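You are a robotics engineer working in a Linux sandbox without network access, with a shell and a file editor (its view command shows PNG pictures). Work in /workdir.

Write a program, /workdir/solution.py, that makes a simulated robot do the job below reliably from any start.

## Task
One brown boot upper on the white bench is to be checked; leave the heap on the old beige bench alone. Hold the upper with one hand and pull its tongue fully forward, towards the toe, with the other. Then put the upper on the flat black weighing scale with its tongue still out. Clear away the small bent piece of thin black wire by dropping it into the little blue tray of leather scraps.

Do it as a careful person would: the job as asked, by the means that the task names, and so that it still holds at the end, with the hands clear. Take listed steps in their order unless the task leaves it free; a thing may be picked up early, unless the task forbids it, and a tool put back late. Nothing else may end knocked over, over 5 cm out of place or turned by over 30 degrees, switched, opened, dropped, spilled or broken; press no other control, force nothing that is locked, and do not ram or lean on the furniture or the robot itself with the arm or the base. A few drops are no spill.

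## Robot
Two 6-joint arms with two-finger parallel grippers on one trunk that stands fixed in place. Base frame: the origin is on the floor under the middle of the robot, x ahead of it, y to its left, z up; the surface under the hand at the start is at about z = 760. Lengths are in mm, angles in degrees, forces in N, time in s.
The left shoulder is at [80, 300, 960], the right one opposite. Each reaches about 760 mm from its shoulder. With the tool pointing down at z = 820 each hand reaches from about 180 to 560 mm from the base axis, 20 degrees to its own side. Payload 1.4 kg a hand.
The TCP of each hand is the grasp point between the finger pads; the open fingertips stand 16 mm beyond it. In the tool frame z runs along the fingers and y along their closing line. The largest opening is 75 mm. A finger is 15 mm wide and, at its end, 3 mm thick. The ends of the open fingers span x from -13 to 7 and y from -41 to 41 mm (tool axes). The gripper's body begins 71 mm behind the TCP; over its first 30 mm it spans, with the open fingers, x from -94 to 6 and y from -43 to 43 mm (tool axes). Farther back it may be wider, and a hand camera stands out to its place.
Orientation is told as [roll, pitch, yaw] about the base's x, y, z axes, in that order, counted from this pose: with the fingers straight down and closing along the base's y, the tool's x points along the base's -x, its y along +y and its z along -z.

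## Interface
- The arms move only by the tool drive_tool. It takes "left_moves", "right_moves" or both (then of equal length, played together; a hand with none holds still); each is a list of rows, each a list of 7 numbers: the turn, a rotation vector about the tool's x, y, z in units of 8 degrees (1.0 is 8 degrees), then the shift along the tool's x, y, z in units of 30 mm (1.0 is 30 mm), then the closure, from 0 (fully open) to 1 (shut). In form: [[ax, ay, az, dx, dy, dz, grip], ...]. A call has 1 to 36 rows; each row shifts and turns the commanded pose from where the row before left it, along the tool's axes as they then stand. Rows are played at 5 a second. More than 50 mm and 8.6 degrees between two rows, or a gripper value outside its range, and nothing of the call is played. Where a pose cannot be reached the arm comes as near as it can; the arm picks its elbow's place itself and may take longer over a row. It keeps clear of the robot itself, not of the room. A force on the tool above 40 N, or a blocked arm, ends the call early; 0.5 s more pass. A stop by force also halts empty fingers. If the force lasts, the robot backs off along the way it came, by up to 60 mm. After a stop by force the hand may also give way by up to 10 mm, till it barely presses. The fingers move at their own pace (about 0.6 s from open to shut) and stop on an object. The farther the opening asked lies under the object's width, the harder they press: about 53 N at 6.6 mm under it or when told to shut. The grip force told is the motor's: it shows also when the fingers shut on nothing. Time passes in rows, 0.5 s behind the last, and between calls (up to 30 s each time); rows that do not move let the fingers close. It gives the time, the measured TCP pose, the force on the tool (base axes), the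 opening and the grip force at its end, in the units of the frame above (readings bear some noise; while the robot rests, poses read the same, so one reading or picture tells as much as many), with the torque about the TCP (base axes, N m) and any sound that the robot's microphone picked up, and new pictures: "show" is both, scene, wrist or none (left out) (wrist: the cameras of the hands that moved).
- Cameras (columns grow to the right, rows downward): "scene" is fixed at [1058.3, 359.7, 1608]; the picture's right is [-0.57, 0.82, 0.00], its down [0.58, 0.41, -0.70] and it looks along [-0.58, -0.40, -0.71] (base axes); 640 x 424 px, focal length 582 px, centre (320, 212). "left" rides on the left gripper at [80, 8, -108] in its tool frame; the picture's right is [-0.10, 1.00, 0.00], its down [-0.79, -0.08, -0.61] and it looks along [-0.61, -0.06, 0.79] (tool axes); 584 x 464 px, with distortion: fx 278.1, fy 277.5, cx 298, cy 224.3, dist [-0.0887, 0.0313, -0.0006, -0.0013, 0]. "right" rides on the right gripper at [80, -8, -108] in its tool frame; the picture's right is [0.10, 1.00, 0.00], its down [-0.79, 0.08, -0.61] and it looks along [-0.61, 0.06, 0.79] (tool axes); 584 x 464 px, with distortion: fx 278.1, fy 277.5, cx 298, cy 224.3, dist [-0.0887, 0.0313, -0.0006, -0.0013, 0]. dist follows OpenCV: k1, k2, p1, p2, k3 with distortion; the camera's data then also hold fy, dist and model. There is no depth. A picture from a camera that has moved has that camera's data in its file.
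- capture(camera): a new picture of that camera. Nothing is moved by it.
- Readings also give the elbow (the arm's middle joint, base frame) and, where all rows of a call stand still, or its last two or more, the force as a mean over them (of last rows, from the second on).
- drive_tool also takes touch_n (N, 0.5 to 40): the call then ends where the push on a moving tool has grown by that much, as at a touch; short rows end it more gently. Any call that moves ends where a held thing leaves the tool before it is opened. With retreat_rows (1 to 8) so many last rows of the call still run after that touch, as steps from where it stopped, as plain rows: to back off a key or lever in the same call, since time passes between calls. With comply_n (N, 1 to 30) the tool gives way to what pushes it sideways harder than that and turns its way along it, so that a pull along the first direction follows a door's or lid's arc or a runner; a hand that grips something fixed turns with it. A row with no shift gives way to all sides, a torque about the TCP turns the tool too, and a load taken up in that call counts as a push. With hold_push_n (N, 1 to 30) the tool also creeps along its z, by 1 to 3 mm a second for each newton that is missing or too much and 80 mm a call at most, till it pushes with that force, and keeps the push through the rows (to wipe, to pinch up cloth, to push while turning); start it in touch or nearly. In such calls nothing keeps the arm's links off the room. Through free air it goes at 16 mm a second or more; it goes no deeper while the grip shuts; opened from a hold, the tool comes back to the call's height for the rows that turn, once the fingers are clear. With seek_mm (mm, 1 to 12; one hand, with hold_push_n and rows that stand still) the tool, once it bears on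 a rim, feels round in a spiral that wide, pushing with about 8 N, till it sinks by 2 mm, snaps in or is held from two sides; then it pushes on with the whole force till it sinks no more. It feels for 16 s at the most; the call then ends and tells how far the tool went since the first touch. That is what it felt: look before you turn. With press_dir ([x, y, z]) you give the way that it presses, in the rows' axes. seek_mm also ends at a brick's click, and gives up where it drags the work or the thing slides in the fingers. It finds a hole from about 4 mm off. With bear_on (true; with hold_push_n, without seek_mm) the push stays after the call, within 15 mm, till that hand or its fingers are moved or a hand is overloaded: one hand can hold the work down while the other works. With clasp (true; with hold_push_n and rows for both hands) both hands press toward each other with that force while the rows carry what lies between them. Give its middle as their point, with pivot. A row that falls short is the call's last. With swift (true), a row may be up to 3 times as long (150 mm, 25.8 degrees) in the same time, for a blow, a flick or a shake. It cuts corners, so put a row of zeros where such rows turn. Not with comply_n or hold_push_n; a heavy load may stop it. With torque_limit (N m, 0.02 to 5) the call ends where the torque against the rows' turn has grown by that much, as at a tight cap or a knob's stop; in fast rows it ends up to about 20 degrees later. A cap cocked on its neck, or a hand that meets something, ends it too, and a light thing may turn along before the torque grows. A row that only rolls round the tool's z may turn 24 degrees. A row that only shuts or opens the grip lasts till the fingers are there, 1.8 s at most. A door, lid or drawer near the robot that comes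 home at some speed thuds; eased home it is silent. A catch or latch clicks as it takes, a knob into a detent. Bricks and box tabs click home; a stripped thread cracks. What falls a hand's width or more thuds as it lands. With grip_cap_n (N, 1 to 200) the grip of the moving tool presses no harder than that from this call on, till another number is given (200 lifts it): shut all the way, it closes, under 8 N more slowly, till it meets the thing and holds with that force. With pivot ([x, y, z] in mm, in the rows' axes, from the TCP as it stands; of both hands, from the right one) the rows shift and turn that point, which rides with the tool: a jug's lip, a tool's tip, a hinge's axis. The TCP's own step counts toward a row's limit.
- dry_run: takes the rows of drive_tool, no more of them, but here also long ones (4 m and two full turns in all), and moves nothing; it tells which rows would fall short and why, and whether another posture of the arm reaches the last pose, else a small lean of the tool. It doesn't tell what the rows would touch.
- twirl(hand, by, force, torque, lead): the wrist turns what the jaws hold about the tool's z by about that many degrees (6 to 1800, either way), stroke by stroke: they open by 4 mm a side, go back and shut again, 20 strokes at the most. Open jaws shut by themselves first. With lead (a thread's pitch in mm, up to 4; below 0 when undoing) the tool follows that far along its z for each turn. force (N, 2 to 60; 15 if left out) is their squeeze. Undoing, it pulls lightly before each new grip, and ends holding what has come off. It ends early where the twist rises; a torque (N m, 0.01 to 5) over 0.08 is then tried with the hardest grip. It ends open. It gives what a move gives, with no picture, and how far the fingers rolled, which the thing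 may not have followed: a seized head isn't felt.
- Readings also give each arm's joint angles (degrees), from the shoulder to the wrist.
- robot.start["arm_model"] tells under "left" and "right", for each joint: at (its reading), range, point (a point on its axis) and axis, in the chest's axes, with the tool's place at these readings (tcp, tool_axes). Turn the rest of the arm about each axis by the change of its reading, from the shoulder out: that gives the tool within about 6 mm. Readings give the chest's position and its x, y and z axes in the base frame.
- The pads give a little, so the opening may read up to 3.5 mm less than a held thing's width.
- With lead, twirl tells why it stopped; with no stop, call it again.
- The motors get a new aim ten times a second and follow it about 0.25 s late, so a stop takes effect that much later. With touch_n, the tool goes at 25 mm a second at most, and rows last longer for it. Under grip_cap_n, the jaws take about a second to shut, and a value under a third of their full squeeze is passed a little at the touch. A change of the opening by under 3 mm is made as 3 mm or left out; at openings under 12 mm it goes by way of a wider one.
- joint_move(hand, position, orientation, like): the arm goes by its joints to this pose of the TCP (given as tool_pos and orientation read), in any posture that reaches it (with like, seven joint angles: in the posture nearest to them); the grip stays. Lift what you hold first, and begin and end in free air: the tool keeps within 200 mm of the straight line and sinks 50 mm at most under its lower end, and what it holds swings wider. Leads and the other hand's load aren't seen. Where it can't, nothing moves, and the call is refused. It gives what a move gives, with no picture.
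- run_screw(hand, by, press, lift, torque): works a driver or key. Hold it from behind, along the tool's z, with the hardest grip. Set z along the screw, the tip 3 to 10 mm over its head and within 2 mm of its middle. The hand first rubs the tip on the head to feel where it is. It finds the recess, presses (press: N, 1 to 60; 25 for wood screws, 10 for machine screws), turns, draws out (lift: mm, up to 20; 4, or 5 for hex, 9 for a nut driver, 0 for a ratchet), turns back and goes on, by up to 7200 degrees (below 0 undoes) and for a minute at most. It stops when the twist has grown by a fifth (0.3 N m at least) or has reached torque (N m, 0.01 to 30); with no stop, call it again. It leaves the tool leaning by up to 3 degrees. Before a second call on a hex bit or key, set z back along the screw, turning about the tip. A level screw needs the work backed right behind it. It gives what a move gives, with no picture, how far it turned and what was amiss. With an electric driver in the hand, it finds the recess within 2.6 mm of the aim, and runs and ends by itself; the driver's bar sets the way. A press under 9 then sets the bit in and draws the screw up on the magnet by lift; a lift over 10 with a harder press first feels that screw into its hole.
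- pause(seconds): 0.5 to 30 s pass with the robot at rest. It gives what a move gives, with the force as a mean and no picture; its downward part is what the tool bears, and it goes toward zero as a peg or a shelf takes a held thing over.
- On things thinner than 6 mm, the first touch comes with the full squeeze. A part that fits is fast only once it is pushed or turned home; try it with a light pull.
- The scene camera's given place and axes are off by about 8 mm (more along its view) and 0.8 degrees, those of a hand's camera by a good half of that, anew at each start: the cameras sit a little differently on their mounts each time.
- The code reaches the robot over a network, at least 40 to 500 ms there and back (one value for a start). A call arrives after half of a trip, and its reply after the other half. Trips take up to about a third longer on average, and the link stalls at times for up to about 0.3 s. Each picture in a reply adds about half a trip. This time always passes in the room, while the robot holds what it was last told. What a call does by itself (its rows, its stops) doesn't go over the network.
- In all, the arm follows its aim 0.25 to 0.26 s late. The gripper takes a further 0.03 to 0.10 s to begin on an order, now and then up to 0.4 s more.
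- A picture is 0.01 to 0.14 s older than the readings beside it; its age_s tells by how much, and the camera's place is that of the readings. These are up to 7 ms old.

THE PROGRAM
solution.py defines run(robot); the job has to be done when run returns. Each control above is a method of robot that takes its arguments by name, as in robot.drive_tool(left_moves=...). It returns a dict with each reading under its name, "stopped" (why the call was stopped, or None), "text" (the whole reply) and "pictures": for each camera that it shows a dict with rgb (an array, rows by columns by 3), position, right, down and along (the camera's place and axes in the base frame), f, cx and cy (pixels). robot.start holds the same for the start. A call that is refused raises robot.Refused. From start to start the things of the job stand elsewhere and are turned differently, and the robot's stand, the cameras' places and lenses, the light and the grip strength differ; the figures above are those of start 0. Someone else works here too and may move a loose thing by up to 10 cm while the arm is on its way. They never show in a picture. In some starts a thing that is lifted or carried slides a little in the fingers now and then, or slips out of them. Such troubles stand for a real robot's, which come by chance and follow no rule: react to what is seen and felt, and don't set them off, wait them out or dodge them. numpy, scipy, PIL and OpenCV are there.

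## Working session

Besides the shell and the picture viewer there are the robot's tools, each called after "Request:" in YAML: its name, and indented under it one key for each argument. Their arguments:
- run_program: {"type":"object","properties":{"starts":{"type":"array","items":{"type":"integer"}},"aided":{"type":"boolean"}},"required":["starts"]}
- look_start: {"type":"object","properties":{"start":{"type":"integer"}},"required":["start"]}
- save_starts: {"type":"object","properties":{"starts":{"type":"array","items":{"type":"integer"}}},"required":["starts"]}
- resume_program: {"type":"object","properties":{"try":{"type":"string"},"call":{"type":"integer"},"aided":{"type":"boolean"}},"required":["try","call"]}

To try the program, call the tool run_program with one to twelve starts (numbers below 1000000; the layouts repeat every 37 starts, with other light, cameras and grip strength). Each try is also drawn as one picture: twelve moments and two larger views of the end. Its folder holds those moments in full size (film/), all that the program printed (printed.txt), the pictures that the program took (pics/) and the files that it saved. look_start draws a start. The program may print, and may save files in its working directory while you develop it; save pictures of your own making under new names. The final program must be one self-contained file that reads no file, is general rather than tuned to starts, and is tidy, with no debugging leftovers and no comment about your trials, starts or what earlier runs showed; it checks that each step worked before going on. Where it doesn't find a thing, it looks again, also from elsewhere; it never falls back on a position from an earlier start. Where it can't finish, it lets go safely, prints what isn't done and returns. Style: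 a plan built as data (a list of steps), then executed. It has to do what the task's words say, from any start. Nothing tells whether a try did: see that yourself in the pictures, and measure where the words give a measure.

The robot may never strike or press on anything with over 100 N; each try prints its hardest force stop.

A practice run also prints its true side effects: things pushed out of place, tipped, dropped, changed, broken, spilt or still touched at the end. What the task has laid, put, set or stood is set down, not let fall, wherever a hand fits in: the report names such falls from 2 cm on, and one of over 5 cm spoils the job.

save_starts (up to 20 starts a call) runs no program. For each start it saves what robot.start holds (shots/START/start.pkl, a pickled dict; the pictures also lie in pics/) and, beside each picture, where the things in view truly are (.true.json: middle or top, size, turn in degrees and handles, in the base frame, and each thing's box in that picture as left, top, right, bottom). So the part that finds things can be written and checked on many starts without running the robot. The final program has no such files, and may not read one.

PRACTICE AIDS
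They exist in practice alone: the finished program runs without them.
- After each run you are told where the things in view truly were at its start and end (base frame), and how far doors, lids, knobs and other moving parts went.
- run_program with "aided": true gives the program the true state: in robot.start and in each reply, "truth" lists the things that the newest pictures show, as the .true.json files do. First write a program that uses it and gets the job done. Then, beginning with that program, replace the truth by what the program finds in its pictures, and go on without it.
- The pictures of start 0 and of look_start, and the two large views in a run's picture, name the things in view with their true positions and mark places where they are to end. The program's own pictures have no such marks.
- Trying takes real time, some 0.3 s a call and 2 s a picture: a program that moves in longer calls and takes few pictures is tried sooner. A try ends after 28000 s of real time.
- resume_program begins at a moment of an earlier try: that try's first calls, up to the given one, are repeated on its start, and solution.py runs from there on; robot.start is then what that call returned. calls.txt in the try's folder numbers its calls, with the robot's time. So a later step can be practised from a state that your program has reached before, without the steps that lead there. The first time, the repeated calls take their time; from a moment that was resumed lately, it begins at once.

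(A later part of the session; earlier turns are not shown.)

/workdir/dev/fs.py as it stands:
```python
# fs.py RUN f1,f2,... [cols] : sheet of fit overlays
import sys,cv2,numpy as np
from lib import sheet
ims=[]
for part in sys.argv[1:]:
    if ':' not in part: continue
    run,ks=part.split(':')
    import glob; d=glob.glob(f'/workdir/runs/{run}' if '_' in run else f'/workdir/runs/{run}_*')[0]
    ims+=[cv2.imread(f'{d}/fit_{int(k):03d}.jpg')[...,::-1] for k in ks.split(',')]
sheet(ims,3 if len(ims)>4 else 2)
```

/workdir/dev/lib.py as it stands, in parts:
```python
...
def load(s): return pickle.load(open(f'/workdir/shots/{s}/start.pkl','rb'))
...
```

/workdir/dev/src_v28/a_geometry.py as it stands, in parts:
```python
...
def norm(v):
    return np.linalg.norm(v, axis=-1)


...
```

Request:
run_program:
  starts: [186,187,202,208,216,217,188,189,190,191]

```text
start 186: the program ran to its end; ended at 269 s after 161 calls; force stops 0; side effects: none; picture: runs/029_start186/film.png
truly, at the start (base frame, mm): boot upper middle [498.0, 23.0, 827.0], turned -171.0 degrees; boot tongue middle [495.0, 24.0, 869.0], turned to -0.0 degrees (shut 0.0, open 75.0); kitchen scale pan top [575.0, 260.0, 778.0], turned -90.0 degrees; bent wire tie middle [592.0, -286.0, 774.0], turned -116.0 degrees; scrap tray middle [806.0, -143.0, 777.0], turned -48.0 degrees; strip of arrow stickers middle [263.0, -195.0, 764.0], its own corners [[248.0, -106.0, 760.0], [232.0, -280.0, 760.0], [275.0, -284.0, 771.0], [291.0, -110.0, 771.0]], 89% lying open; long white string middle [369.0, -336.0, 761.0]; kitchen scale tare button middle [471.0, 205.0, 779.0], slid to -0.0 (shut 0.0, open 2.0); kitchen scale middle [557.0, 260.0, 769.0], turned -90.0 degrees
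truly, at the end (base frame, mm): boot upper middle [582.0, 260.0, 845.0], turned -21.0 degrees; boot tongue middle [653.0, 232.0, 889.0], turned to 75.0 degrees (shut 0.0, open 75.0); kitchen scale pan top [575.0, 260.0, 778.0], turned -90.0 degrees; bent wire tie middle [839.0, -130.0, 777.0], turned 0.0 degrees; scrap tray middle [806.0, -143.0, 777.0], turned -48.0 degrees; long white string middle [369.0, -336.0, 761.0]; strip of arrow stickers middle [263.0, -195.0, 764.0], its own corners [[248.0, -106.0, 760.0], [232.0, -280.0, 760.0], [275.0, -284.0, 771.0], [291.0, -110.0, 771.0]], 89% lying open; kitchen scale tare button middle [471.0, 205.0, 779.0], slid to -0.0 (shut 0.0, open 2.0); mobile phone middle [344.0, -540.0, 765.0], turned -88.0 degrees; zero key middle [560.0, 383.0, 816.0], slid to -0.0 (shut 0.0, open 6.0); count key middle [560.0, 415.0, 816.0], slid to -0.0 (shut 0.0, open 6.0); kitchen scale middle [557.0, 260.0, 769.0], turned -90.0 degrees; boot upper middle [359.0, -727.0, 915.0], turned -50.0 degrees; boot tongue middle [379.0, -741.0, 941.0], turned to -0.0 degrees (shut -50.0, open 20.0)
truly, parts that move: boot tongue turns from 0 (shut) to 75 (open) degrees: -0 at the start, -0 to 75 on the way, 75 at the end; kitchen scale tare button slides from 0 (shut) to 2 (open) mm: -0 at the start, -0 to -0 on the way, -0 at the end; boot tongue turns from 0 (shut) to 75 (open) degrees: -0 at the start, -0 to -0 on the way, -0 at the end; boot tongue turns from -50 (shut) to 20 (open) degrees: -0 at the start, -0 to -0 on the way, -0 at the end; zero key slides from 0 (shut) to 6 (open) mm: -0 at the start, -0 to -0 on the way, -0 at the end; count key slides from 0 (shut) to 6 (open) mm: -0 at the start, -0 to -0 on the way, -0 at the end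; boot tongue turns from 0 (shut) to 75 (open) degrees: 2.1 at the start, 2.1 to 2.1 on the way, 2.1 at the end; boot tongue turns from 0 (shut) to 75 (open) degrees: 0.6 at the start, 0.6 to 0.6 on the way, 0.6 at the end
All steps are done and checked.

start 187: the program ran to its end; ended at 1685 s after 627 calls; force stops 0; side effects: none; picture: runs/029_start187/film.png
truly, at the start (base frame, mm): boot upper middle [571.0, 49.0, 827.0], turned -2.0 degrees; boot tongue middle [573.0, 48.0, 869.0], turned to -0.0 degrees (shut 0.0, open 75.0); kitchen scale pan top [518.0, 263.0, 778.0], turned -90.0 degrees; bent wire tie middle [540.0, -54.0, 774.0], turned -29.0 degrees; scrap tray middle [812.0, -110.0, 777.0], turned 56.0 degrees; kitchen scale tare button middle [414.0, 208.0, 779.0], slid to -0.0 (shut 0.0, open 2.0); strip of arrow stickers middle [363.0, -245.0, 764.0], its own corners [[348.0, -156.0, 760.0], [332.0, -330.0, 760.0], [375.0, -334.0, 771.0], [391.0, -159.0, 771.0]], 89% lying open; kitchen scale middle [500.0, 263.0, 769.0], turned -90.0 degrees; long white string middle [469.0, -386.0, 761.0]
truly, at the end (base frame, mm): boot upper middle [530.0, 263.0, 845.0], turned -19.0 degrees; boot tongue middle [602.0, 237.0, 889.0], turned to 74.9 degrees (shut 0.0, open 75.0); kitchen scale pan top [518.0, 263.0, 778.0], turned -90.0 degrees; bent wire tie middle [811.0, -100.0, 777.0], turned 25.0 degrees; scrap tray middle [812.0, -110.0, 777.0], turned 56.0 degrees; strip of arrow stickers middle [362.0, -244.0, 764.0], its own corners [[343.0, -155.0, 760.0], [335.0, -330.0, 760.0], [378.0, -332.0, 771.0], [387.0, -157.0, 771.0]], 90% lying open; kitchen scale tare button middle [414.0, 208.0, 779.0], slid to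 -0.0 (shut 0.0, open 2.0); long white string middle [468.0, -384.0, 761.0]; kitchen scale middle [500.0, 263.0, 769.0], turned -90.0 degrees; mobile phone middle [444.0, -590.0, 765.0], turned -88.0 degrees; zero key middle [660.0, 333.0, 816.0], slid to -0.0 (shut 0.0, open 6.0); count key middle [660.0, 365.0, 816.0], slid to -0.0 (shut 0.0, open 6.0)
truly, parts that move: boot tongue turns from 0 (shut) to 75 (open) degrees: -0 at the start, -0 to 75 on the way, 74.9 at the end; kitchen scale tare button slides from 0 (shut) to 2 (open) mm: -0 at the start, -0 to -0 on the way, -0 at the end; zero key slides from 0 (shut) to 6 (open) mm: -0 at the start, -0 to -0 on the way, -0 at the end; count key slides from 0 (shut) to 6 (open) mm: -0 at the start, -0 to -0 on the way, -0 at the end
Setback in 'drop the wire into the tray': the wire slipped out.
Setback in 'find the wire and the tray': the check fails.
Setback in 'pick up the wire': the wire is out of reach.
Setback in 'pick up the wire': the wire is out of reach.
Setback in 'find the wire and the tray': the check fails.
Not done: find the wire and the tray; pick up the wire; drop the wire into the tray.

start 202: the program ran to its end; ended at 243 s after 142 calls; force stops 0; side effects: none; picture: runs/029_start202/film.png
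truly, at the start (base frame, mm): boot upper middle [681.0, -22.0, 827.0], turned 22.0 degrees; boot tongue middle [684.0, -22.0, 869.0], turned to -0.0 degrees (shut 0.0, open 75.0); kitchen scale pan top [533.0, 210.0, 778.0], turned -90.0 degrees; bent wire tie middle [484.0, -195.0, 774.0], turned 103.0 degrees; scrap tray middle [823.0, -198.0, 777.0], turned -87.0 degrees; strip of arrow stickers middle [213.0, -245.0, 764.0], its own corners [[198.0, -156.0, 760.0], [182.0, -330.0, 760.0], [225.0, -334.0, 771.0], [241.0, -160.0, 771.0]], 89% lying open; kitchen scale tare button middle [429.0, 155.0, 779.0], slid to -0.0 (shut 0.0, open 2.0); long white string middle [319.0, -386.0, 761.0]; kitchen scale middle [515.0, 210.0, 769.0], turned -90.0 degrees; zero key middle [510.0, 333.0, 816.0], slid to -0.0 (shut 0.0, open 6.0); count key middle [510.0, 365.0, 816.0], slid to -0.0 (shut 0.0, open 6.0)
truly, at the end (base frame, mm): boot upper middle [539.0, 211.0, 845.0], turned -20.0 degrees; boot tongue middle [610.0, 183.0, 889.0], turned to 75.0 degrees (shut 0.0, open 75.0); kitchen scale pan top [533.0, 210.0, 778.0], turned -90.0 degrees; bent wire tie middle [818.0, -208.0, 777.0], turned 95.0 degrees; scrap tray middle [823.0, -198.0, 777.0], turned -87.0 degrees; long white string middle [319.0, -386.0, 761.0]; strip of arrow stickers middle [213.0, -245.0, 764.0], its own corners [[198.0, -156.0, 760.0], [182.0, -330.0, 760.0], [225.0, -334.0, 771.0], [241.0, -160.0, 771.0]], 89% lying open; zero key middle [510.0, 333.0, 816.0], slid to -0.0 (shut 0.0, open 6.0); count key middle [510.0, 365.0, 816.0], slid to -0.0 (shut 0.0, open 6.0); mobile phone middle [294.0, -590.0, 765.0], turned -88.0 degrees; kitchen scale middle [515.0, 210.0, 769.0],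 turned -90.0 degrees; boot upper middle [309.0, -777.0, 915.0], turned -50.0 degrees; white string scrap middle [641.0, -389.0, 762.0]
truly, parts that move: boot tongue turns from 0 (shut) to 75 (open) degrees: -0 at the start, -0 to 75 on the way, 75 at the end; kitchen scale tare button slides from 0 (shut) to 2 (open) mm: -0 at the start, -0 to -0 on the way, -0 at the end; zero key slides from 0 (shut) to 6 (open) mm: -0 at the start, -0 to -0 on the way, -0 at the end; count key slides from 0 (shut) to 6 (open) mm: -0 at the start, -0 to -0 on the way, -0 at the end
All steps are done and checked.

start 208: the program ran to its end; ended at 211 s after 131 calls; force stops 0; side effects: none; picture: runs/029_start208/film.png
truly, at the start (base frame, mm): boot upper middle [662.0, -72.0, 827.0], turned -4.0 degrees; boot tongue middle [664.0, -74.0, 869.0], turned to -0.0 degrees (shut 0.0, open 75.0); kitchen scale pan top [577.0, 210.0, 778.0], turned -90.0 degrees; bent wire tie middle [665.0, -252.0, 774.0], turned 129.0 degrees; scrap tray middle [833.0, -226.0, 777.0], turned 117.0 degrees; strip of arrow stickers middle [363.0, -245.0, 764.0], its own corners [[348.0, -156.0, 760.0], [332.0, -330.0, 760.0], [375.0, -334.0, 771.0], [391.0, -160.0, 771.0]], 89% lying open; kitchen scale tare button middle [473.0, 155.0, 779.0], slid to -0.0 (shut 0.0, open 2.0); kitchen scale middle [559.0, 210.0, 769.0], turned -90.0 degrees; zero key middle [660.0, 333.0, 816.0], slid to -0.0 (shut 0.0, open 6.0); count key middle [660.0, 365.0, 816.0], slid to -0.0 (shut 0.0, open 6.0); long white string middle [469.0, -386.0, 761.0]
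truly, at the end (base frame, mm): boot upper middle [588.0, 217.0, 845.0], turned -19.0 degrees; boot tongue middle [659.0, 191.0, 889.0], turned to 75.0 degrees (shut 0.0, open 75.0); kitchen scale pan top [577.0, 210.0, 778.0], turned -90.0 degrees; bent wire tie middle [834.0, -235.0, 777.0], turned -177.0 degrees; scrap tray middle [833.0, -226.0, 777.0], turned 117.0 degrees; strip of arrow stickers middle [363.0, -245.0, 764.0], its own corners [[348.0, -156.0, 760.0], [332.0, -330.0, 760.0], [375.0, -334.0, 771.0], [391.0, -160.0, 771.0]], 89% lying open; long white string middle [469.0, -386.0, 761.0]; kitchen scale tare button middle [473.0, 155.0, 779.0], slid to -0.0 (shut 0.0, open 2.0); kitchen scale middle [559.0, 210.0, 769.0], turned -90.0 degrees; mobile phone middle [444.0, -591.0, 765.0], turned -88.0 degrees
truly, parts that move: boot tongue turns from 0 (shut) to 75 (open) degrees: -0 at the start, -0 to 75 on the way, 75 at the end; kitchen scale tare button slides from 0 (shut) to 2 (open) mm: -0 at the start, -0 to -0 on the way, -0 at the end; zero key slides from 0 (shut) to 6 (open) mm: -0 at the start, -0 to -0 on the way, -0 at the end; count key slides from 0 (shut) to 6 (open) mm: -0 at the start, -0 to -0 on the way, -0 at the end
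All steps are done and checked.

start 216: the program ran to its end; ended at 308 s after 176 calls; force stops 0; side effects: none; picture: runs/029_start216/film.png
truly, at the start (base frame, mm): boot upper middle [504.0, 20.0, 827.0], turned 168.0 degrees; boot tongue middle [502.0, 22.0, 869.0], turned to -0.0 degrees (shut 0.0, open 75.0); kitchen scale pan top [592.0, 210.0, 778.0], turned -90.0 degrees; bent wire tie middle [494.0, -162.0, 774.0], turned 21.0 degrees; scrap tray middle [828.0, -282.0, 777.0], turned -98.0 degrees; strip of arrow stickers middle [313.0, -245.0, 764.0], its own corners [[298.0, -156.0, 760.0], [282.0, -330.0, 760.0], [325.0, -334.0, 771.0], [341.0, -160.0, 771.0]], 89% lying open; kitchen scale tare button middle [488.0, 155.0, 779.0], slid to -0.0 (shut 0.0, open 2.0); zero key middle [610.0, 333.0, 816.0], slid to -0.0 (shut 0.0, open 6.0); count key middle [610.0, 365.0, 816.0], slid to -0.0 (shut 0.0, open 6.0); kitchen scale middle [574.0, 210.0, 769.0], turned -90.0 degrees; long white string middle [419.0, -386.0, 761.0]
truly, at the end (base frame, mm): boot upper middle [599.0, 208.0, 845.0], turned -20.0 degrees; boot tongue middle [670.0, 180.0, 889.0], turned to 75.0 degrees (shut 0.0, open 75.0); kitchen scale pan top [592.0, 210.0, 778.0], turned -90.0 degrees; bent wire tie middle [836.0, -271.0, 778.0], turned 35.0 degrees; scrap tray middle [828.0, -282.0, 777.0], turned -98.0 degrees; strip of arrow stickers middle [313.0, -245.0, 764.0], its own corners [[298.0, -156.0, 760.0], [282.0, -330.0, 760.0], [325.0, -334.0, 771.0], [341.0, -160.0, 771.0]], 89% lying open; long white string middle [419.0, -386.0, 761.0]; kitchen scale tare button middle [488.0, 155.0, 779.0], slid to -0.0 (shut 0.0, open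 2.0); mobile phone middle [394.0, -591.0, 765.0], turned -88.0 degrees; count key middle [610.0, 365.0, 816.0], slid to -0.0 (shut 0.0, open 6.0); kitchen scale middle [574.0, 210.0, 769.0], turned -90.0 degrees
truly, parts that move: boot tongue turns from 0 (shut) to 75 (open) degrees: -0 at the start, -0 to 75 on the way, 75 at the end; kitchen scale tare button slides from 0 (shut) to 2 (open) mm: -0 at the start, -0 to -0 on the way, -0 at the end; zero key slides from 0 (shut) to 6 (open) mm: -0 at the start, -0 to -0 on the way, -0 at the end; count key slides from 0 (shut) to 6 (open) mm: -0 at the start, -0 to -0 on the way, -0 at the end
Setback in 'bring the upper within the left hand's reach': the boot is no longer where it was.
All steps are done and checked.

start 217: the program ran to its end; ended at 228 s after 143 calls; force stops 0; side effects: none; picture: runs/029_start217/film.png
truly, at the start (base frame, mm): boot upper middle [481.0, -34.0, 827.0], turned 177.0 degrees; boot tongue middle [479.0, -33.0, 869.0], turned to -0.0 degrees (shut 0.0, open 75.0); kitchen scale pan top [513.0, 210.0, 778.0], turned -90.0 degrees; bent wire tie middle [528.0, -200.0, 774.0], turned -175.0 degrees; scrap tray middle [720.0, -246.0, 777.0], turned -13.0 degrees; zero key middle [510.0, 333.0, 816.0], slid to -0.0 (shut 0.0, open 6.0); strip of arrow stickers middle [213.0, -245.0, 764.0], its own corners [[198.0, -156.0, 760.0], [182.0, -330.0, 760.0], [225.0, -334.0, 771.0], [241.0, -160.0, 771.0]], 89% lying open; count key middle [510.0, 365.0, 816.0], slid to -0.0 (shut 0.0, open 6.0); kitchen scale tare button middle [409.0, 155.0, 779.0], slid to -0.0 (shut 0.0, open 2.0); kitchen scale middle [495.0, 210.0, 769.0], turned -90.0 degrees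; long white string middle [319.0, -386.0, 761.0]
truly, at the end (base frame, mm): boot upper middle [523.0, 205.0, 845.0], turned -19.0 degrees; boot tongue middle [595.0, 179.0, 889.0], turned to 75.0 degrees (shut 0.0, open 75.0); kitchen scale pan top [513.0, 210.0, 778.0], turned -90.0 degrees; bent wire tie middle [741.0, -260.0, 777.0], turned -156.0 degrees; scrap tray middle [720.0, -246.0, 777.0], turned -13.0 degrees; long white string middle [313.0, -383.0, 761.0]; strip of arrow stickers middle [213.0, -245.0, 764.0], its own corners [[198.0, -156.0, 760.0], [182.0, -330.0, 760.0], [225.0, -334.0, 771.0], [241.0, -160.0, 771.0]], 89% lying open; zero key middle [510.0, 333.0, 816.0], slid to -0.0 (shut 0.0, open 6.0); count key middle [510.0, 365.0, 816.0], slid to -0.0 (shut 0.0, open 6.0); kitchen scale tare button middle [409.0, 155.0, 779.0], slid to -0.0 (shut 0.0, open 2.0); mobile phone middle [294.0, -590.0, 765.0], turned -88.0 degrees; kitchen scale middle [495.0, 210.0, 769.0], turned -90.0 degrees; boot upper middle [309.0, -777.0, 915.0], turned -50.0 degrees; white string scrap middle [641.0, -389.0, 762.0]
truly, parts that move: boot tongue turns from 0 (shut) to 75 (open) degrees: -0 at the start, -0 to 75 on the way, 75 at the end; zero key slides from 0 (shut) to 6 (open) mm: -0 at the start, -0 to -0 on the way, -0 at the end; count key slides from 0 (shut) to 6 (open) mm: -0 at the start, -0 to -0 on the way, -0 at the end; kitchen scale tare button slides from 0 (shut) to 2 (open) mm: -0 at the start, -0 to -0 on the way, -0 at the end
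All steps are done and checked.

start 188: the program ran to its end; ended at 302 s after 170 calls; force stops 0; side effects: none; picture: runs/029_start188/film.png
truly, at the start (base frame, mm): boot upper middle [724.0, -94.0, 827.0], turned -175.0 degrees; boot tongue middle [721.0, -93.0, 869.0], turned to -0.0 degrees (shut 0.0, open 75.0); kitchen scale pan top [584.0, 160.0, 778.0], turned -90.0 degrees; bent wire tie middle [631.0, -216.0, 774.0], turned 141.0 degrees; scrap tray middle [782.0, -279.0, 777.0], turned 49.0 degrees; strip of arrow stickers middle [313.0, -295.0, 764.0], its own corners [[298.0, -206.0, 760.0], [282.0, -380.0, 760.0], [325.0, -384.0, 771.0], [341.0, -209.0, 771.0]], 89% lying open; kitchen scale tare button middle [480.0, 105.0, 779.0], slid to -0.0 (shut 0.0, open 2.0); zero key middle [610.0, 283.0, 816.0], slid to -0.0 (shut 0.0, open 6.0); count key middle [610.0, 315.0, 816.0], slid to -0.0 (shut 0.0, open 6.0); kitchen scale middle [566.0, 160.0, 769.0], turned -90.0 degrees
truly, at the end (base frame, mm): boot upper middle [593.0, 156.0, 845.0], turned -19.0 degrees; boot tongue middle [665.0, 129.0, 889.0], turned to 75.0 degrees (shut 0.0, open 75.0); kitchen scale pan top [584.0, 160.0, 778.0], turned -90.0 degrees; bent wire tie middle [803.0, -286.0, 777.0], turned 177.0 degrees; scrap tray middle [782.0, -279.0, 777.0], turned 49.0 degrees; strip of arrow stickers middle [313.0, -295.0, 764.0], its own corners [[298.0, -206.0, 760.0], [282.0, -380.0, 760.0], [325.0, -384.0, 771.0], [341.0, -209.0, 771.0]], 89% lying open; long white string middle [419.0, -436.0, 761.0]; count key middle [610.0, 315.0, 816.0], slid to -0.0 (shut 0.0, open 6.0); kitchen scale tare button middle [480.0, 105.0, 779.0],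 slid to -0.0 (shut 0.0, open 2.0); mobile phone middle [394.0, -640.0, 765.0], turned -88.0 degrees; kitchen scale middle [566.0, 160.0, 769.0], turned -90.0 degrees
truly, parts that move: boot tongue turns from 0 (shut) to 75 (open) degrees: -0 at the start, -0 to 75 on the way, 75 at the end; kitchen scale tare button slides from 0 (shut) to 2 (open) mm: -0 at the start, -0 to -0 on the way, -0 at the end; zero key slides from 0 (shut) to 6 (open) mm: -0 at the start, -0 to -0 on the way, -0 at the end; count key slides from 0 (shut) to 6 (open) mm: -0 at the start, -0 to -0 on the way, -0 at the end
All steps are done and checked.

start 189: the program ran to its end; ended at 356 s after 196 calls; force stops 0; side effects: none; picture: runs/029_start189/film.png
truly, at the start (base frame, mm): boot upper middle [516.0, 48.0, 827.0], turned -171.0 degrees; boot tongue middle [513.0, 49.0, 869.0], turned to -0.0 degrees (shut 0.0, open 75.0); kitchen scale pan top [518.0, 305.0, 778.0], turned -90.0 degrees; bent wire tie middle [487.0, -98.0, 774.0], turned 162.0 degrees; scrap tray middle [710.0, -224.0, 777.0], turned 125.0 degrees; long white string middle [469.0, -336.0, 761.0]; strip of arrow stickers middle [363.0, -195.0, 764.0], its own corners [[348.0, -106.0, 760.0], [332.0, -280.0, 760.0], [375.0, -284.0, 771.0], [391.0, -109.0, 771.0]], 89% lying open; mobile phone middle [444.0, -540.0, 765.0], turned -88.0 degrees; leather offcut middle [675.0, -238.0, 765.0], turned 133.0 degrees; kitchen scale tare button middle [414.0, 250.0, 779.0], slid to -0.0 (shut 0.0, open 2.0); leather offcut middle [699.0, -230.0, 765.0], turned 116.0 degrees; leather offcut middle [714.0, -210.0, 765.0], turned 126.0 degrees; leather offcut middle [738.0, -203.0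, 765.0], turned 124.0 degrees; kitchen scale middle [500.0, 305.0, 769.0], turned -90.0 degrees; white string scrap middle [791.0, -339.0, 762.0]; boot upper middle [459.0, -727.0, 915.0], turned -50.0 degrees
truly, at the end (base frame, mm): boot upper middle [520.0, 309.0, 845.0], turned -20.0 degrees; boot tongue middle [591.0, 281.0, 889.0], turned to 75.0 degrees (shut 0.0, open 75.0); kitchen scale pan top [518.0, 305.0, 778.0], turned -90.0 degrees; bent wire tie middle [734.0, -233.0, 776.0], turned 175.0 degrees; scrap tray middle [710.0, -224.0, 777.0], turned 125.0 degrees; kitchen scale tare button middle [414.0, 250.0, 779.0], slid to -0.0 (shut 0.0, open 2.0); strip of arrow stickers middle [363.0, -195.0, 764.0], its own corners [[348.0, -106.0, 760.0], [332.0, -280.0, 760.0], [375.0, -284.0, 771.0], [391.0, -109.0, 771.0]], 89% lying open; long white string middle [469.0, -336.0, 761.0]; kitchen scale middle [500.0, 305.0, 769.0], turned -90.0 degrees; mobile phone middle [444.0, -540.0, 765.0], turned -88.0 degrees; boot upper middle [459.0, -727.0, 915.0], turned -50.0 degrees; zero key middle [660.0, 383.0, 816.0], slid to -0.0 (shut 0.0, open 6.0); count key middle [660.0, 415.0, 816.0], slid to -0.0 (shut 0.0, open 6.0)
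truly, parts that move: boot tongue turns from 0 (shut) to 75 (open) degrees: -0 at the start, -0 to 75 on the way, 75 at the end; kitchen scale tare button slides from 0 (shut) to 2 (open) mm: -0 at the start, -0 to -0 on the way, -0 at the end; boot tongue turns from 0 (shut) to 75 (open) degrees: -0 at the start, -0 to -0 on the way, -0 at the end; boot tongue turns from -50 (shut) to 20 (open) degrees: -0 at the start, -0 to -0 on the way, -0 at the end; zero key slides from 0 (shut) to 6 (open) mm: -0 at the start, -0 to -0 on the way, -0 at the end; count key slides from 0 (shut) to 6 (open) mm: -0 at the start, -0 to -0 on the way, -0 at the end
Setback in 'pick up the wire': the right hand does not see the wire where it was.
All steps are done and checked.

start 190: the program ran to its end; ended at 198 s after 120 calls; force stops 0; side effects: none; picture: runs/029_start190/film.png
truly, at the start (base frame, mm): boot upper middle [596.0, 17.0, 827.0], turned 0.0 degrees; boot tongue middle [598.0, 16.0, 869.0], turned to -0.0 degrees (shut 0.0, open 75.0); kitchen scale pan top [418.0, 256.0, 778.0], turned -90.0 degrees; bent wire tie middle [404.0, 31.0, 774.0], turned 87.0 degrees; scrap tray middle [502.0, -171.0, 777.0], turned 3.0 degrees; kitchen scale tare button middle [314.0, 201.0, 779.0], slid to -0.0 (shut 0.0, open 2.0); kitchen scale middle [400.0, 256.0, 769.0], turned -90.0 degrees; strip of arrow stickers middle [263.0, -245.0, 764.0], its own corners [[248.0, -156.0, 760.0], [232.0, -330.0, 760.0], [275.0, -334.0, 771.0], [291.0, -160.0, 771.0]], 89% lying open; leather offcut middle [502.0, -159.0, 765.0], turned -6.0 degrees; leather offcut middle [509.0, -134.0, 765.0], turned 11.0 degrees; leather offcut middle [511.0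, -182.0, 765.0], turned 4.0 degrees; zero key middle [560.0, 333.0, 816.0], slid to -0.0 (shut 0.0, open 6.0); leather offcut middle [505.0, -206.0, 765.0], turned 2.0 degrees; count key middle [560.0, 365.0, 816.0], slid to -0.0 (shut 0.0, open 6.0); long white string middle [369.0, -386.0, 761.0]
truly, at the end (base frame, mm): boot upper middle [426.0, 248.0, 845.0], turned -20.0 degrees; boot tongue middle [497.0, 221.0, 889.0], turned to 75.0 degrees (shut 0.0, open 75.0); bent wire tie middle [502.0, -162.0, 777.0], turned 12.0 degrees; scrap tray middle [502.0, -171.0, 777.0], turned 3.0 degrees; strip of arrow stickers middle [263.0, -245.0, 764.0], its own corners [[248.0, -156.0, 760.0], [232.0, -330.0, 760.0], [275.0, -334.0, 771.0], [291.0, -160.0, 771.0]], 89% lying open; long white string middle [369.0, -386.0, 761.0]; kitchen scale middle [400.0, 256.0, 769.0], turned -90.0 degrees; mobile phone middle [344.0, -590.0, 765.0], turned -88.0 degrees; leather offcut middle [505.0, -206.0, 765.0], turned 2.0 degrees; leather offcut middle [511.0, -182.0, 765.0], turned 4.0 degrees; leather offcut middle [502.0, -159.0, 765.0], turned -6.0 degrees; leather offcut middle [509.0, -134.0, 765.0], turned 11.0 degrees; boot upper middle [359.0, -777.0, 915.0], turned -50.0 degrees
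truly, parts that move: boot tongue turns from 0 (shut) to 75 (open) degrees: -0 at the start, -0 to 75 on the way, 75 at the end; kitchen scale tare button slides from 0 (shut) to 2 (open) mm: -0 at the start, -0 to -0 on the way, -0 at the end; zero key slides from 0 (shut) to 6 (open) mm: -0 at the start, -0 to -0 on the way, -0 at the end; count key slides from 0 (shut) to 6 (open) mm: -0 at the start, -0 to -0 on the way, -0 at the end
All steps are done and checked.

start 191: the program ran to its end; ended at 201 s after 119 calls; force stops 0; side effects: none; picture: runs/029_start191/film.png
truly, at the start (base frame, mm): boot upper middle [494.0, 79.0, 827.0], turned -13.0 degrees; boot tongue middle [496.0, 77.0, 869.0], turned to -0.0 degrees (shut 0.0, open 75.0); kitchen scale pan top [468.0, 271.0, 778.0], turned -90.0 degrees; bent wire tie middle [525.0, -68.0, 774.0], turned -158.0 degrees; scrap tray middle [652.0, -94.0, 777.0], turned 12.0 degrees; long white string middle [419.0, -386.0, 761.0]; strip of arrow stickers middle [313.0, -245.0, 764.0], its own corners [[298.0, -156.0, 760.0], [282.0, -330.0, 760.0], [325.0, -334.0, 771.0], [341.0, -159.0, 771.0]], 89% lying open; mobile phone middle [394.0, -590.0, 765.0], turned -88.0 degrees; leather offcut middle [661.0, -128.0, 765.0], turned 12.0 degrees; leather offcut middle [663.0, -103.0, 765.0], turned 14.0 degrees; leather offcut middle [650.0, -82.0, 765.0], turned 3.0 degrees; white string scrap middle [741.0, -389.0, 762.0]; kitchen scale tare button middle [364.0, 216.0, 779.0], slid to -0.0 (shut 0.0, open 2.0); kitchen scale middle [450.0, 271.0, 769.0], turned -90.0 degrees; count key middle [610.0, 365.0, 816.0], slid to -0.0 (shut 0.0, open 6.0); zero key middle [610.0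, 333.0, 816.0], slid to -0.0 (shut 0.0, open 6.0)
truly, at the end (base frame, mm): boot upper middle [478.0, 275.0, 845.0], turned -21.0 degrees; boot tongue middle [548.0, 246.0, 889.0], turned to 75.0 degrees (shut 0.0, open 75.0); bent wire tie middle [667.0, -85.0, 777.0], turned -154.0 degrees; scrap tray middle [652.0, -94.0, 777.0], turned 12.0 degrees; strip of arrow stickers middle [312.0, -245.0, 764.0], its own corners [[296.0, -156.0, 760.0], [283.0, -330.0, 760.0], [326.0, -334.0, 771.0], [339.0, -159.0, 771.0]], 89% lying open; long white string middle [418.0, -385.0, 761.0]; kitchen scale middle [450.0, 271.0, 769.0], turned -90.0 degrees; mobile phone middle [394.0, -590.0, 765.0], turned -88.0 degrees; zero key middle [610.0, 333.0, 816.0], slid to -0.0 (shut 0.0, open 6.0); count key middle [610.0, 365.0, 816.0], slid to -0.0 (shut 0.0, open 6.0)
truly, parts that move: boot tongue turns from 0 (shut) to 75 (open) degrees: -0 at the start, -0 to 75 on the way, 75 at the end; kitchen scale tare button slides from 0 (shut) to 2 (open) mm: -0 at the start, -0 to -0 on the way, -0 at the end; count key slides from 0 (shut) to 6 (open) mm: -0 at the start, -0 to -0 on the way, -0 at the end; zero key slides from 0 (shut) to 6 (open) mm: -0 at the start, -0 to -0 on the way, -0 at the end; boot tongue turns from 0 (shut) to 75 (open) degrees: 75 at the start, 75 to 75 on the way, 75 at the end; boot tongue turns from -50 (shut) to 20 (open) degrees: -0 at the start, -0 to -0 on the way, -0 at the end
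All steps are done and checked.
```

```bash
cd /workdir; grep -n "pick_wire" runs/029_start187/log.txt | head -3; awk '/^pick_wire/{p=1} p' runs/029_start187/log.txt | head -75 | cut -c1-200; echo ...; awk '/^pick_wire/{p=1} p' runs/029_start187/log.txt | tail -n +75 | grep -v "^   c" | grep -v " NO " | cut -c1-160 | head -60
```

```text
106:pick_wire
345:pick_wire
490:pick_wire
pick_wire
   c90 t154 n16 r[464 -43 979][1 -33 -11] F[2 -0 1] w55.2 m10   
   c91 t154 n1 r[470 -38 977][2 -34 -11] F[-6 -5 -3] w55.2 m10   
   c92 t156 n3 r[470 -39 977][2 -34 -11] F[-3 -2 -1] w66.2 m10 {'grip_cap_n': 200}  
  f36 wire/right q0.94 [559 -64 -31 0] b[-7.0 -1.6 -7.1]   
   c94 t160 n9 r[507 -44 852][-0 -33 -13] F[2 -0 2] w66.2 m14   
  f37 wire/right q0.89 [543 -58 -31 0] b[-6.3 -0.7 -6.9]   
   c96 t163 n2 r[489 -43 838][-2 -32 -13] F[2 1 -0] w66.2 m16   
   c97 t163 n1 r[490 -40 851][-1 -33 -13] F[-0 -2 -2] w66.2 m16   
  f38 wire/right q0.88 [539 -57 -31 0] b[-8.2 -0.9 -6.6]   
   c99 t168 n4 r[515 -44 825][-1 -34 -13] F[-9 -5 1] w66.2 m15   
   c100 t169 n1 r[518 -45 814][-1 -34 -13] F[-4 -2 1] w66.2 m14   
  f39 wire/right q0.90 [542 -57 -31 0] b[-2.3 -0.1 -7.0]   
   c102 t172 n2 r[546 -50 806][-1 -34 -13] F[-8 -4 1] w66.2 m10   
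   c103 t173 n1 r[546 -50 805][-1 -33 -13] F[-3 -2 0] w66.2 m9   
   c104 t174 n1 r[544 -52 801][-2 -33 -12] F[-5 -3 1] w66.2 m9   
   c105 t176 n8 r[542 -52 781][-2 -33 -12] F[0 0 2] w66.2 m10 {'hold_push_n': 3}  
   c106 t178 n8 r[541 -53 774][-2 -33 -12] F[-0 -0 5] w66.0 m11 {'hold_push_n': 3}  
  f40 wire/right q0.70 [538 -55 -32 -0] b[1.3 -0.2 -6.6]   
   c108 t181 n1 r[541 -52 775][-2 -33 -12] F[1 1 2] w66.0 m11   
   c109 t182 n1 r[541 -53 775][-2 -33 -12] F[0 2 1] w66.2 m11   
   c110 t183 n1 r[541 -52 775][-2 -33 -12] F[-1 -1 0] w66.2 m11   
   c111 t184 n1 r[538 -55 776][-3 -32 -12] F[-2 0 -2] w66.2 m10   
   c112 t185 n1 r[540 -55 780][-3 -32 -12] F[2 1 -2] w66.2 m10   
shut_on wire right
   c113 t186 n3 r[540 -54 781][-3 -33 -12] F[4 3 0] w3.0 m10 {'grip_cap_n': 200}  
   c114 t188 n7 r[539 -56 877][-3 -32 -12] F[-1 0 -2] w2.8 m6   
drop_wire
  f41 tray/scene q0.53 [816 -101 -124 0] b[4.2 0.0 0.0]   
   c116 t191 n8 r[681 -137 900][3 -55 12] F[-5 -1 1] w2.8 m9   
   c117 t192 n2 r[678 -136 880][3 -54 12] F[5 1 2] w2.8 m10   
  f42 tray/right q0.74 [822 -113 -125 -0] b[1.4 -0.2 -5.8]   
   c119 t196 n9 r[725 -134 874][10 -78 5] F[-2 0 2] w2.8 m16   
  f43 tray/right q0.81 [821 -114 -126 -0] b[11.1 -3.0 -3.9]   
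   c121 t198 n4 r[771 -127 866][25 -82 -12] F[-11 -2 2] w2.8 m5   
  f44 tray/right q0.84 [821 -114 -125 -0] b[11.1 -3.3 -3.6]   
   c123 t200 n2 r[796 -121 860][26 -81 -12] F[-6 -2 2] w2.8 m-1   
   c124 t201 n3 r[797 -121 864][29 -82 -15] F[3 1 -1] w34.8 m-1 {'grip_cap_n': 200}  
   c125 t204 n13 r[696 -137 848][8 -55 8] F[-4 -2 -2] w34.8 m9   
   c126 t206 n3 r[696 -137 849][8 -56 8] F[2 -0 -2] w0.0 m9 {'grip_cap_n': 200}  
   c127 t209 n11 r[606 -159 964][7 -49 9] F[-1 0 -3] w0.0 m16   
   c128 t212 n16 r[284 -342 1003][3 -8 -0] F[2 -1 3] w0.0 m13   
   c129 t213 n1 r[279 -340 1000][3 -7 -0] F[2 -1 0] w0.0 m13   
  f45 wire/scene q0.66 NO [652 206 -142 2] b[4.2 0.0 -0.0]   
  f46 wire/right q0.80 [900 268 139 0] b[7.6 -1.1 -2.1]   
drop_wire
  f47 tray/scene q0.53 [816 -101 -124 -0] b[4.2 0.0 0.0]   
   c133 t228 n16 r[686 -134 871][3 -57 12] F[-12 -4 0] w0.0 m11   
   c134 t228 n1 r[694 -133 871][3 -58 12] F[-6 -2 1] w0.0 m10   
  f48 tray/right q0.74 [822 -111 -125 -0] b[3.6 -0.4 -5.3]   
   c136 t231 n6 r[726 -130 885][7 -76 7] F[0 0 3] w0.0 m14   
   c137 t232 n1 r[723 -136 877][7 -75 7] F[2 0 2] w0.0 m15   
  f49 tray/right q0.81 [821 -114 -126 -0] b[11.0 -2.9 -3.8]   
   c139 t234 n3 r[763 -127 860][15 -76 -1] F[-11 -3 3] w0.0 m5   
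  f50 tray/right q0.85 [821 -113 -127 -0] b[11.3 -3.1 -3.5]   
   c141 t236 n2 r[788 -123 849][15 -76 -3] F[-6 -2 2] w0.0 m-1   
   c142 t237 n1 r[787 -122 848][16 -76 -3] F[9 2 -3] w0.0 m-1   
   c143 t238 n1 r[787 -120 854][16 -76 -4] F[11 2 -3] w0.0 m-1   
!! Setback the wire slipped out
recover
   c144 t241 n16 r[639 -154 965][6 -49 8] F[-8 -2 -4] w0.0 m9   
   c145 t245 n16 r[286 -340 1001][3 -8 -0] F[3 -0 2] w0.0 m14   
   c146 t246 n1 r[278 -340 998][3 -6 -0] F[2 -0 2] w0.0 m13   
  f51 boot/scene q0.73 [532 260 -18 77] b[4.2 0.0 0.0]   
  f52 tray/scene q0.53 [815 -101 56 -0] b[4.2 0.0 0.0]   
  f53 wire/scene q0.65 NO [652 206 -141 -1] b[4.2 0.0 0.0]   
  f54 wire/left q0.61 NO [734 346 160 16] b[-1.2 7.2 -1.0]   
  f55 wire/right q0.69 NO [876 243 191 -2] b[12.6 -5.1 -5.4]   
   c150 t262 n8 r[317 -169 1019][4 -21 9] F[1 0 1] w0.0 m25   
   c151 t263 n1 r[319 -170 1019][4 -22 8] F[2 1 1] w0.0 m26   
  f56 wire/right q0.73 NO [893 241 -13 -2] b[7.5 -3.5 -3.4]   
  f57 wire/scene q0.64 NO [655 208 -133 2] b[4.2 0.0 -0.0]   
   c154 t276 n8 r[334 -73 1032][4 -9 28] F[-5 -5 -5] w0.0 m6   
   c155 t276 n1 r[332 -73 1030][5 -9 30] F[-4 -3 -2] w0.0 m6   
  f58 wire/right q0.57 NO [489 423 -86 1] b[17.8 -2.2 -3.0]   
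...
find_wire
  f68 tray/scene q0.53 [816 -101 56 -0] b[4.2 0.0 0.0]   
find_wire
  f84 tray/scene q0.53 [816 -101 -124 -0] b[4.2 0.0 0.0]   
find_wire
  f100 tray/scene q0.54 [816 -101 56 -0] b[4.2 0.0 0.0]   
find_wire
  f116 tray/scene q0.53 [816 -101 -124 -0] b[4.2 0.0 0.0]   
recover
  f132 boot/scene q0.73 [533 261 -18 77] b[4.2 0.0 0.0]   
  f133 tray/scene q0.53 [815 -101 56 -0] b[4.2 0.0 0.0]   
  f137 wire/right q0.83 [902 249 -180 0] b[7.8 -3.6 -4.2]   
pick_wire
!! Setback the wire is out of reach
recover
  f138 boot/scene q0.69 [532 261 -18 76] b[4.2 0.0 0.0]   
  f139 tray/scene q0.54 [816 -101 56 -0] b[4.2 0.0 0.0]   
find_wire
  f155 tray/scene q0.53 [816 -101 56 -0] b[4.2 0.0 0.0]   
find_wire
  f171 tray/scene q0.53 [816 -101 -124 -0] b[4.2 0.0 0.0]   
find_wire
  f187 tray/scene q0.53 [816 -101 56 -0] b[4.2 0.0 0.0]   
find_wire
  f203 tray/scene q0.53 [816 -101 56 -0] b[4.2 0.0 0.0]   
  f207 wire/right q0.80 [942 269 -26 0] b[10.8 -3.4 -5.0]   
pick_wire
!! Setback the wire is out of reach
recover
  f208 boot/scene q0.69 [532 260 -18 77] b[4.2 0.0 0.0]   
  f209 tray/scene q0.51 [816 -101 -124 -0] b[4.2 0.0 0.0]   
find_wire
  f225 tray/scene q0.53 [815 -101 56 -0] b[4.2 0.0 0.0]   
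find_wire
  f241 tray/scene q0.53 [815 -101 56 -0] b[4.2 0.0 0.0]   
find_wire
  f257 tray/scene q0.53 [816 -101 -124 -0] b[4.2 0.0 0.0]   
find_wire
  f273 tray/scene q0.53 [816 -101 -124 -0] b[4.2 0.0 0.0]   
recover
  f289 boot/scene q0.70 [532 261 -18 76] b[4.2 0.0 0.0]   
  f290 tray/scene q0.54 [816 -101 -124 -0] b[4.2 0.0 0.0]   
```

View /workdir/runs/029_start187/film.png

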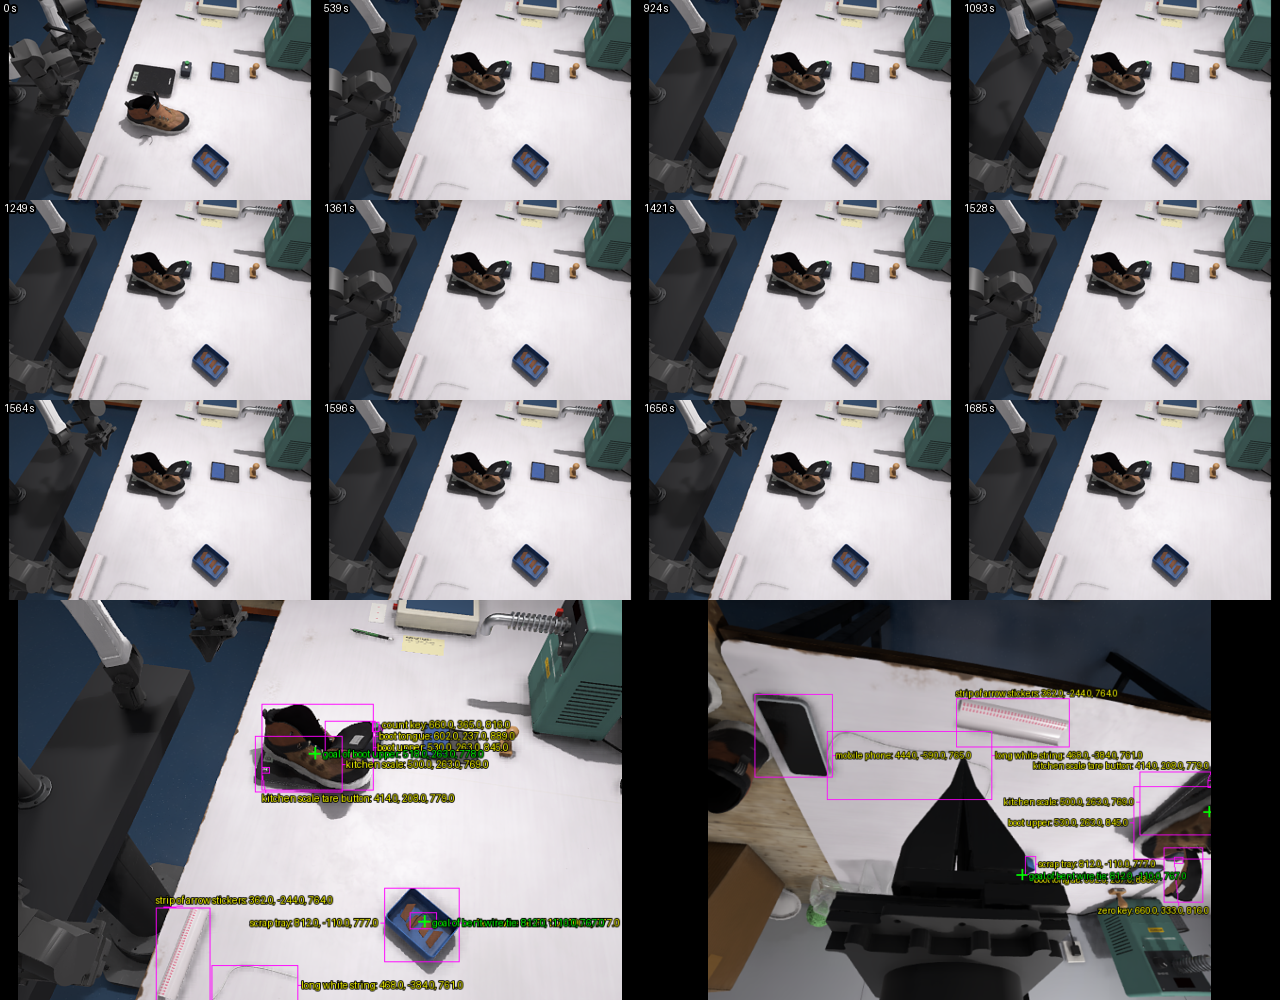

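```bash
cd /workdir/dev; python - <<'E'
import glob,pickle,numpy as np
np.set_printoptions(precision=0,suppress=True,linewidth=170)
F=pickle.load(open('/workdir/runs/029_start187/fits.pkl','rb'))
R=[]
for k,f in enumerate(F):
    if k>44 and f['name']=='wire':
        d=np.linalg.norm(f['frame'][:3,3]-[*f['guess'][:2],770]); R.append((round(float(f['q']),2),f['cam'],int(d),f['guess'][:2].round().tolist(),k))
for r in sorted(R)[-25:]: print(r)
print('near hand', [r for r in sorted(R) if r[1]!='scene' and r[2]<650][-8:])
print('true anywhere finds by hands')
for d in sorted(glob.glob('/workdir/runs/0[12]*')):
    try: F=pickle.load(open(d+'/fits.pkl','rb'))
    except Exception: continue
    for k,f in enumerate(F):
        if f['name']=='wire' and f['doubt'][0]>500 and f['ok'] and f['cam']!='scene' and d[-12:]>'020':
            T=f['truth'].get('bent wire tie',{}).get('centre',[0,0])
            print(d[-12:],k,f['cam'],round(float(f['q']),2),int(np.linalg.norm(f['frame'][:3,3]-[*f['guess'][:2],770])),f['guess'][:2],T)
E
python fs.py 029_start187:45,46,137,207; grep -B12 -A12 "Setback" ../runs/029_start189/log.txt | cut -c1-160
```

```text
(0.69, 'right', 969, [876.0, 243.0], 55)
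(0.69, 'right', 981, [887.0, 250.0], 71)
(0.7, 'right', 812, [940.0, 263.0], 163)
(0.7, 'right', 1001, [902.0, 265.0], 158)
(0.71, 'right', 990, [892.0, 260.0], 190)
(0.72, 'right', 795, [894.0, 286.0], 195)
(0.72, 'right', 797, [898.0, 283.0], 147)
(0.72, 'right', 816, [903.0, 312.0], 124)
(0.72, 'right', 983, [882.0, 259.0], 119)
(0.73, 'right', 878, [893.0, 241.0], 56)
(0.74, 'right', 771, [875.0, 266.0], 108)
(0.74, 'right', 790, [891.0, 281.0], 179)
(0.74, 'right', 801, [899.0, 290.0], 76)
(0.74, 'right', 873, [889.0, 240.0], 143)
(0.74, 'right', 910, [926.0, 256.0], 88)
(0.74, 'right', 983, [882.0, 258.0], 87)
(0.74, 'right', 984, [888.0, 253.0], 206)
(0.74, 'right', 1009, [912.0, 265.0], 136)
(0.76, 'right', 847, [865.0, 221.0], 191)
(0.77, 'right', 821, [913.0, 305.0], 60)
(0.78, 'right', 799, [899.0, 289.0], 233)
(0.78, 'right', 850, [870.0, 226.0], 120)
(0.8, 'right', 931, [942.0, 269.0], 207)
(0.8, 'right', 1001, [900.0, 268.0], 46)
(0.83, 'right', 887, [902.0, 249.0], 137)
near hand [(0.59, 'right', 536, [375.0, 244.0], 263), (0.59, 'right', 547, [405.0, 253.0], 90), (0.61, 'left', 648, [734.0, 346.0], 54), (0.61, 'right', 391, [382.0, -218.0], 279), (0.61, 'right', 394, [387.0, -221.0], 145), (0.62, 'right', 537, [397.0, 236.0], 161), (0.62, 'right', 538, [399.0, 244.0], 106), (0.65, 'left', 639, [721.0, 360.0], 211)]
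true anywhere finds by hands
release_upper
let_go
   c147 t271 n3 l[468 364 902][16 -60 -29] F[-1 -0 3] w40.2 m34 {'grip_cap_n': 200}  
   c148 t274 n10 l[374 377 970][10 -53 -25] F[0 -2 -4] w40.2 m38   
   c149 t276 n8 l[280 341 1016][-2 -12 0] F[-4 -0 -4] w40.2 m14   
   c150 t277 n1 l[280 339 1014][-2 -12 1] F[-2 0 -3] w40.2 m14   
  f57 boot/scene q0.75 [524 304 -21 74] b[-3.5 -0.0 -0.0]   
pick_wire
   c152 t281 n11 r[463 -168 990][-2 -33 50] F[4 -0 2] w54.6 m22   
   c153 t282 n1 r[462 -165 985][-2 -33 51] F[5 1 3] w54.6 m23   
   c154 t284 n3 r[461 -165 983][-2 -33 51] F[-2 -0 -1] w65.4 m23 {'grip_cap_n': 200}  
  f58 wire/right q0.93 NO [489 -84 -201 5] b[5.6 -0.1 2.6]   
!! Setback the right hand does not see the wire where it was
recover
   c156 t288 n11 r[280 -338 1019][1 -13 1] F[4 1 4] w65.4 m14   
   c157 t289 n1 r[279 -341 1019][1 -13 -0] F[4 0 1] w65.4 m14   
  f59 boot/scene q0.75 [524 304 -20 74] b[-3.5 -0.0 -0.0]   
  f60 tray/scene q0.69 [708 -228 124 0] b[-3.5 -0.0 -0.0]   
  f61 wire/scene q0.99 [483 -103 161 -0] b[-3.5 -0.0 -0.0]   
pick_wire
   c159 t297 n13 r[438 -114 990][5 -23 -12] F[3 1 1] w65.4 m15   
   c160 t298 n1 r[437 -108 987][6 -23 -12] F[1 -1 2] w65.4 m16   
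   c161 t299 n3 r[437 -108 987][6 -23 -12] F[2 0 2] w65.4 m16 {'grip_cap_n': 200}  
  f62 wire/right q0.95 [483 -93 161 -0] b[-8.2 -1.7 2.6]   
   c163 t304 n8 r[443 -95 872][6 -22 -12] F[2 -0 2] w65.4 m28   Traceback (most recent call last):
  File "<stdin>", line 15, in <module>
KeyError: 'ok'
```

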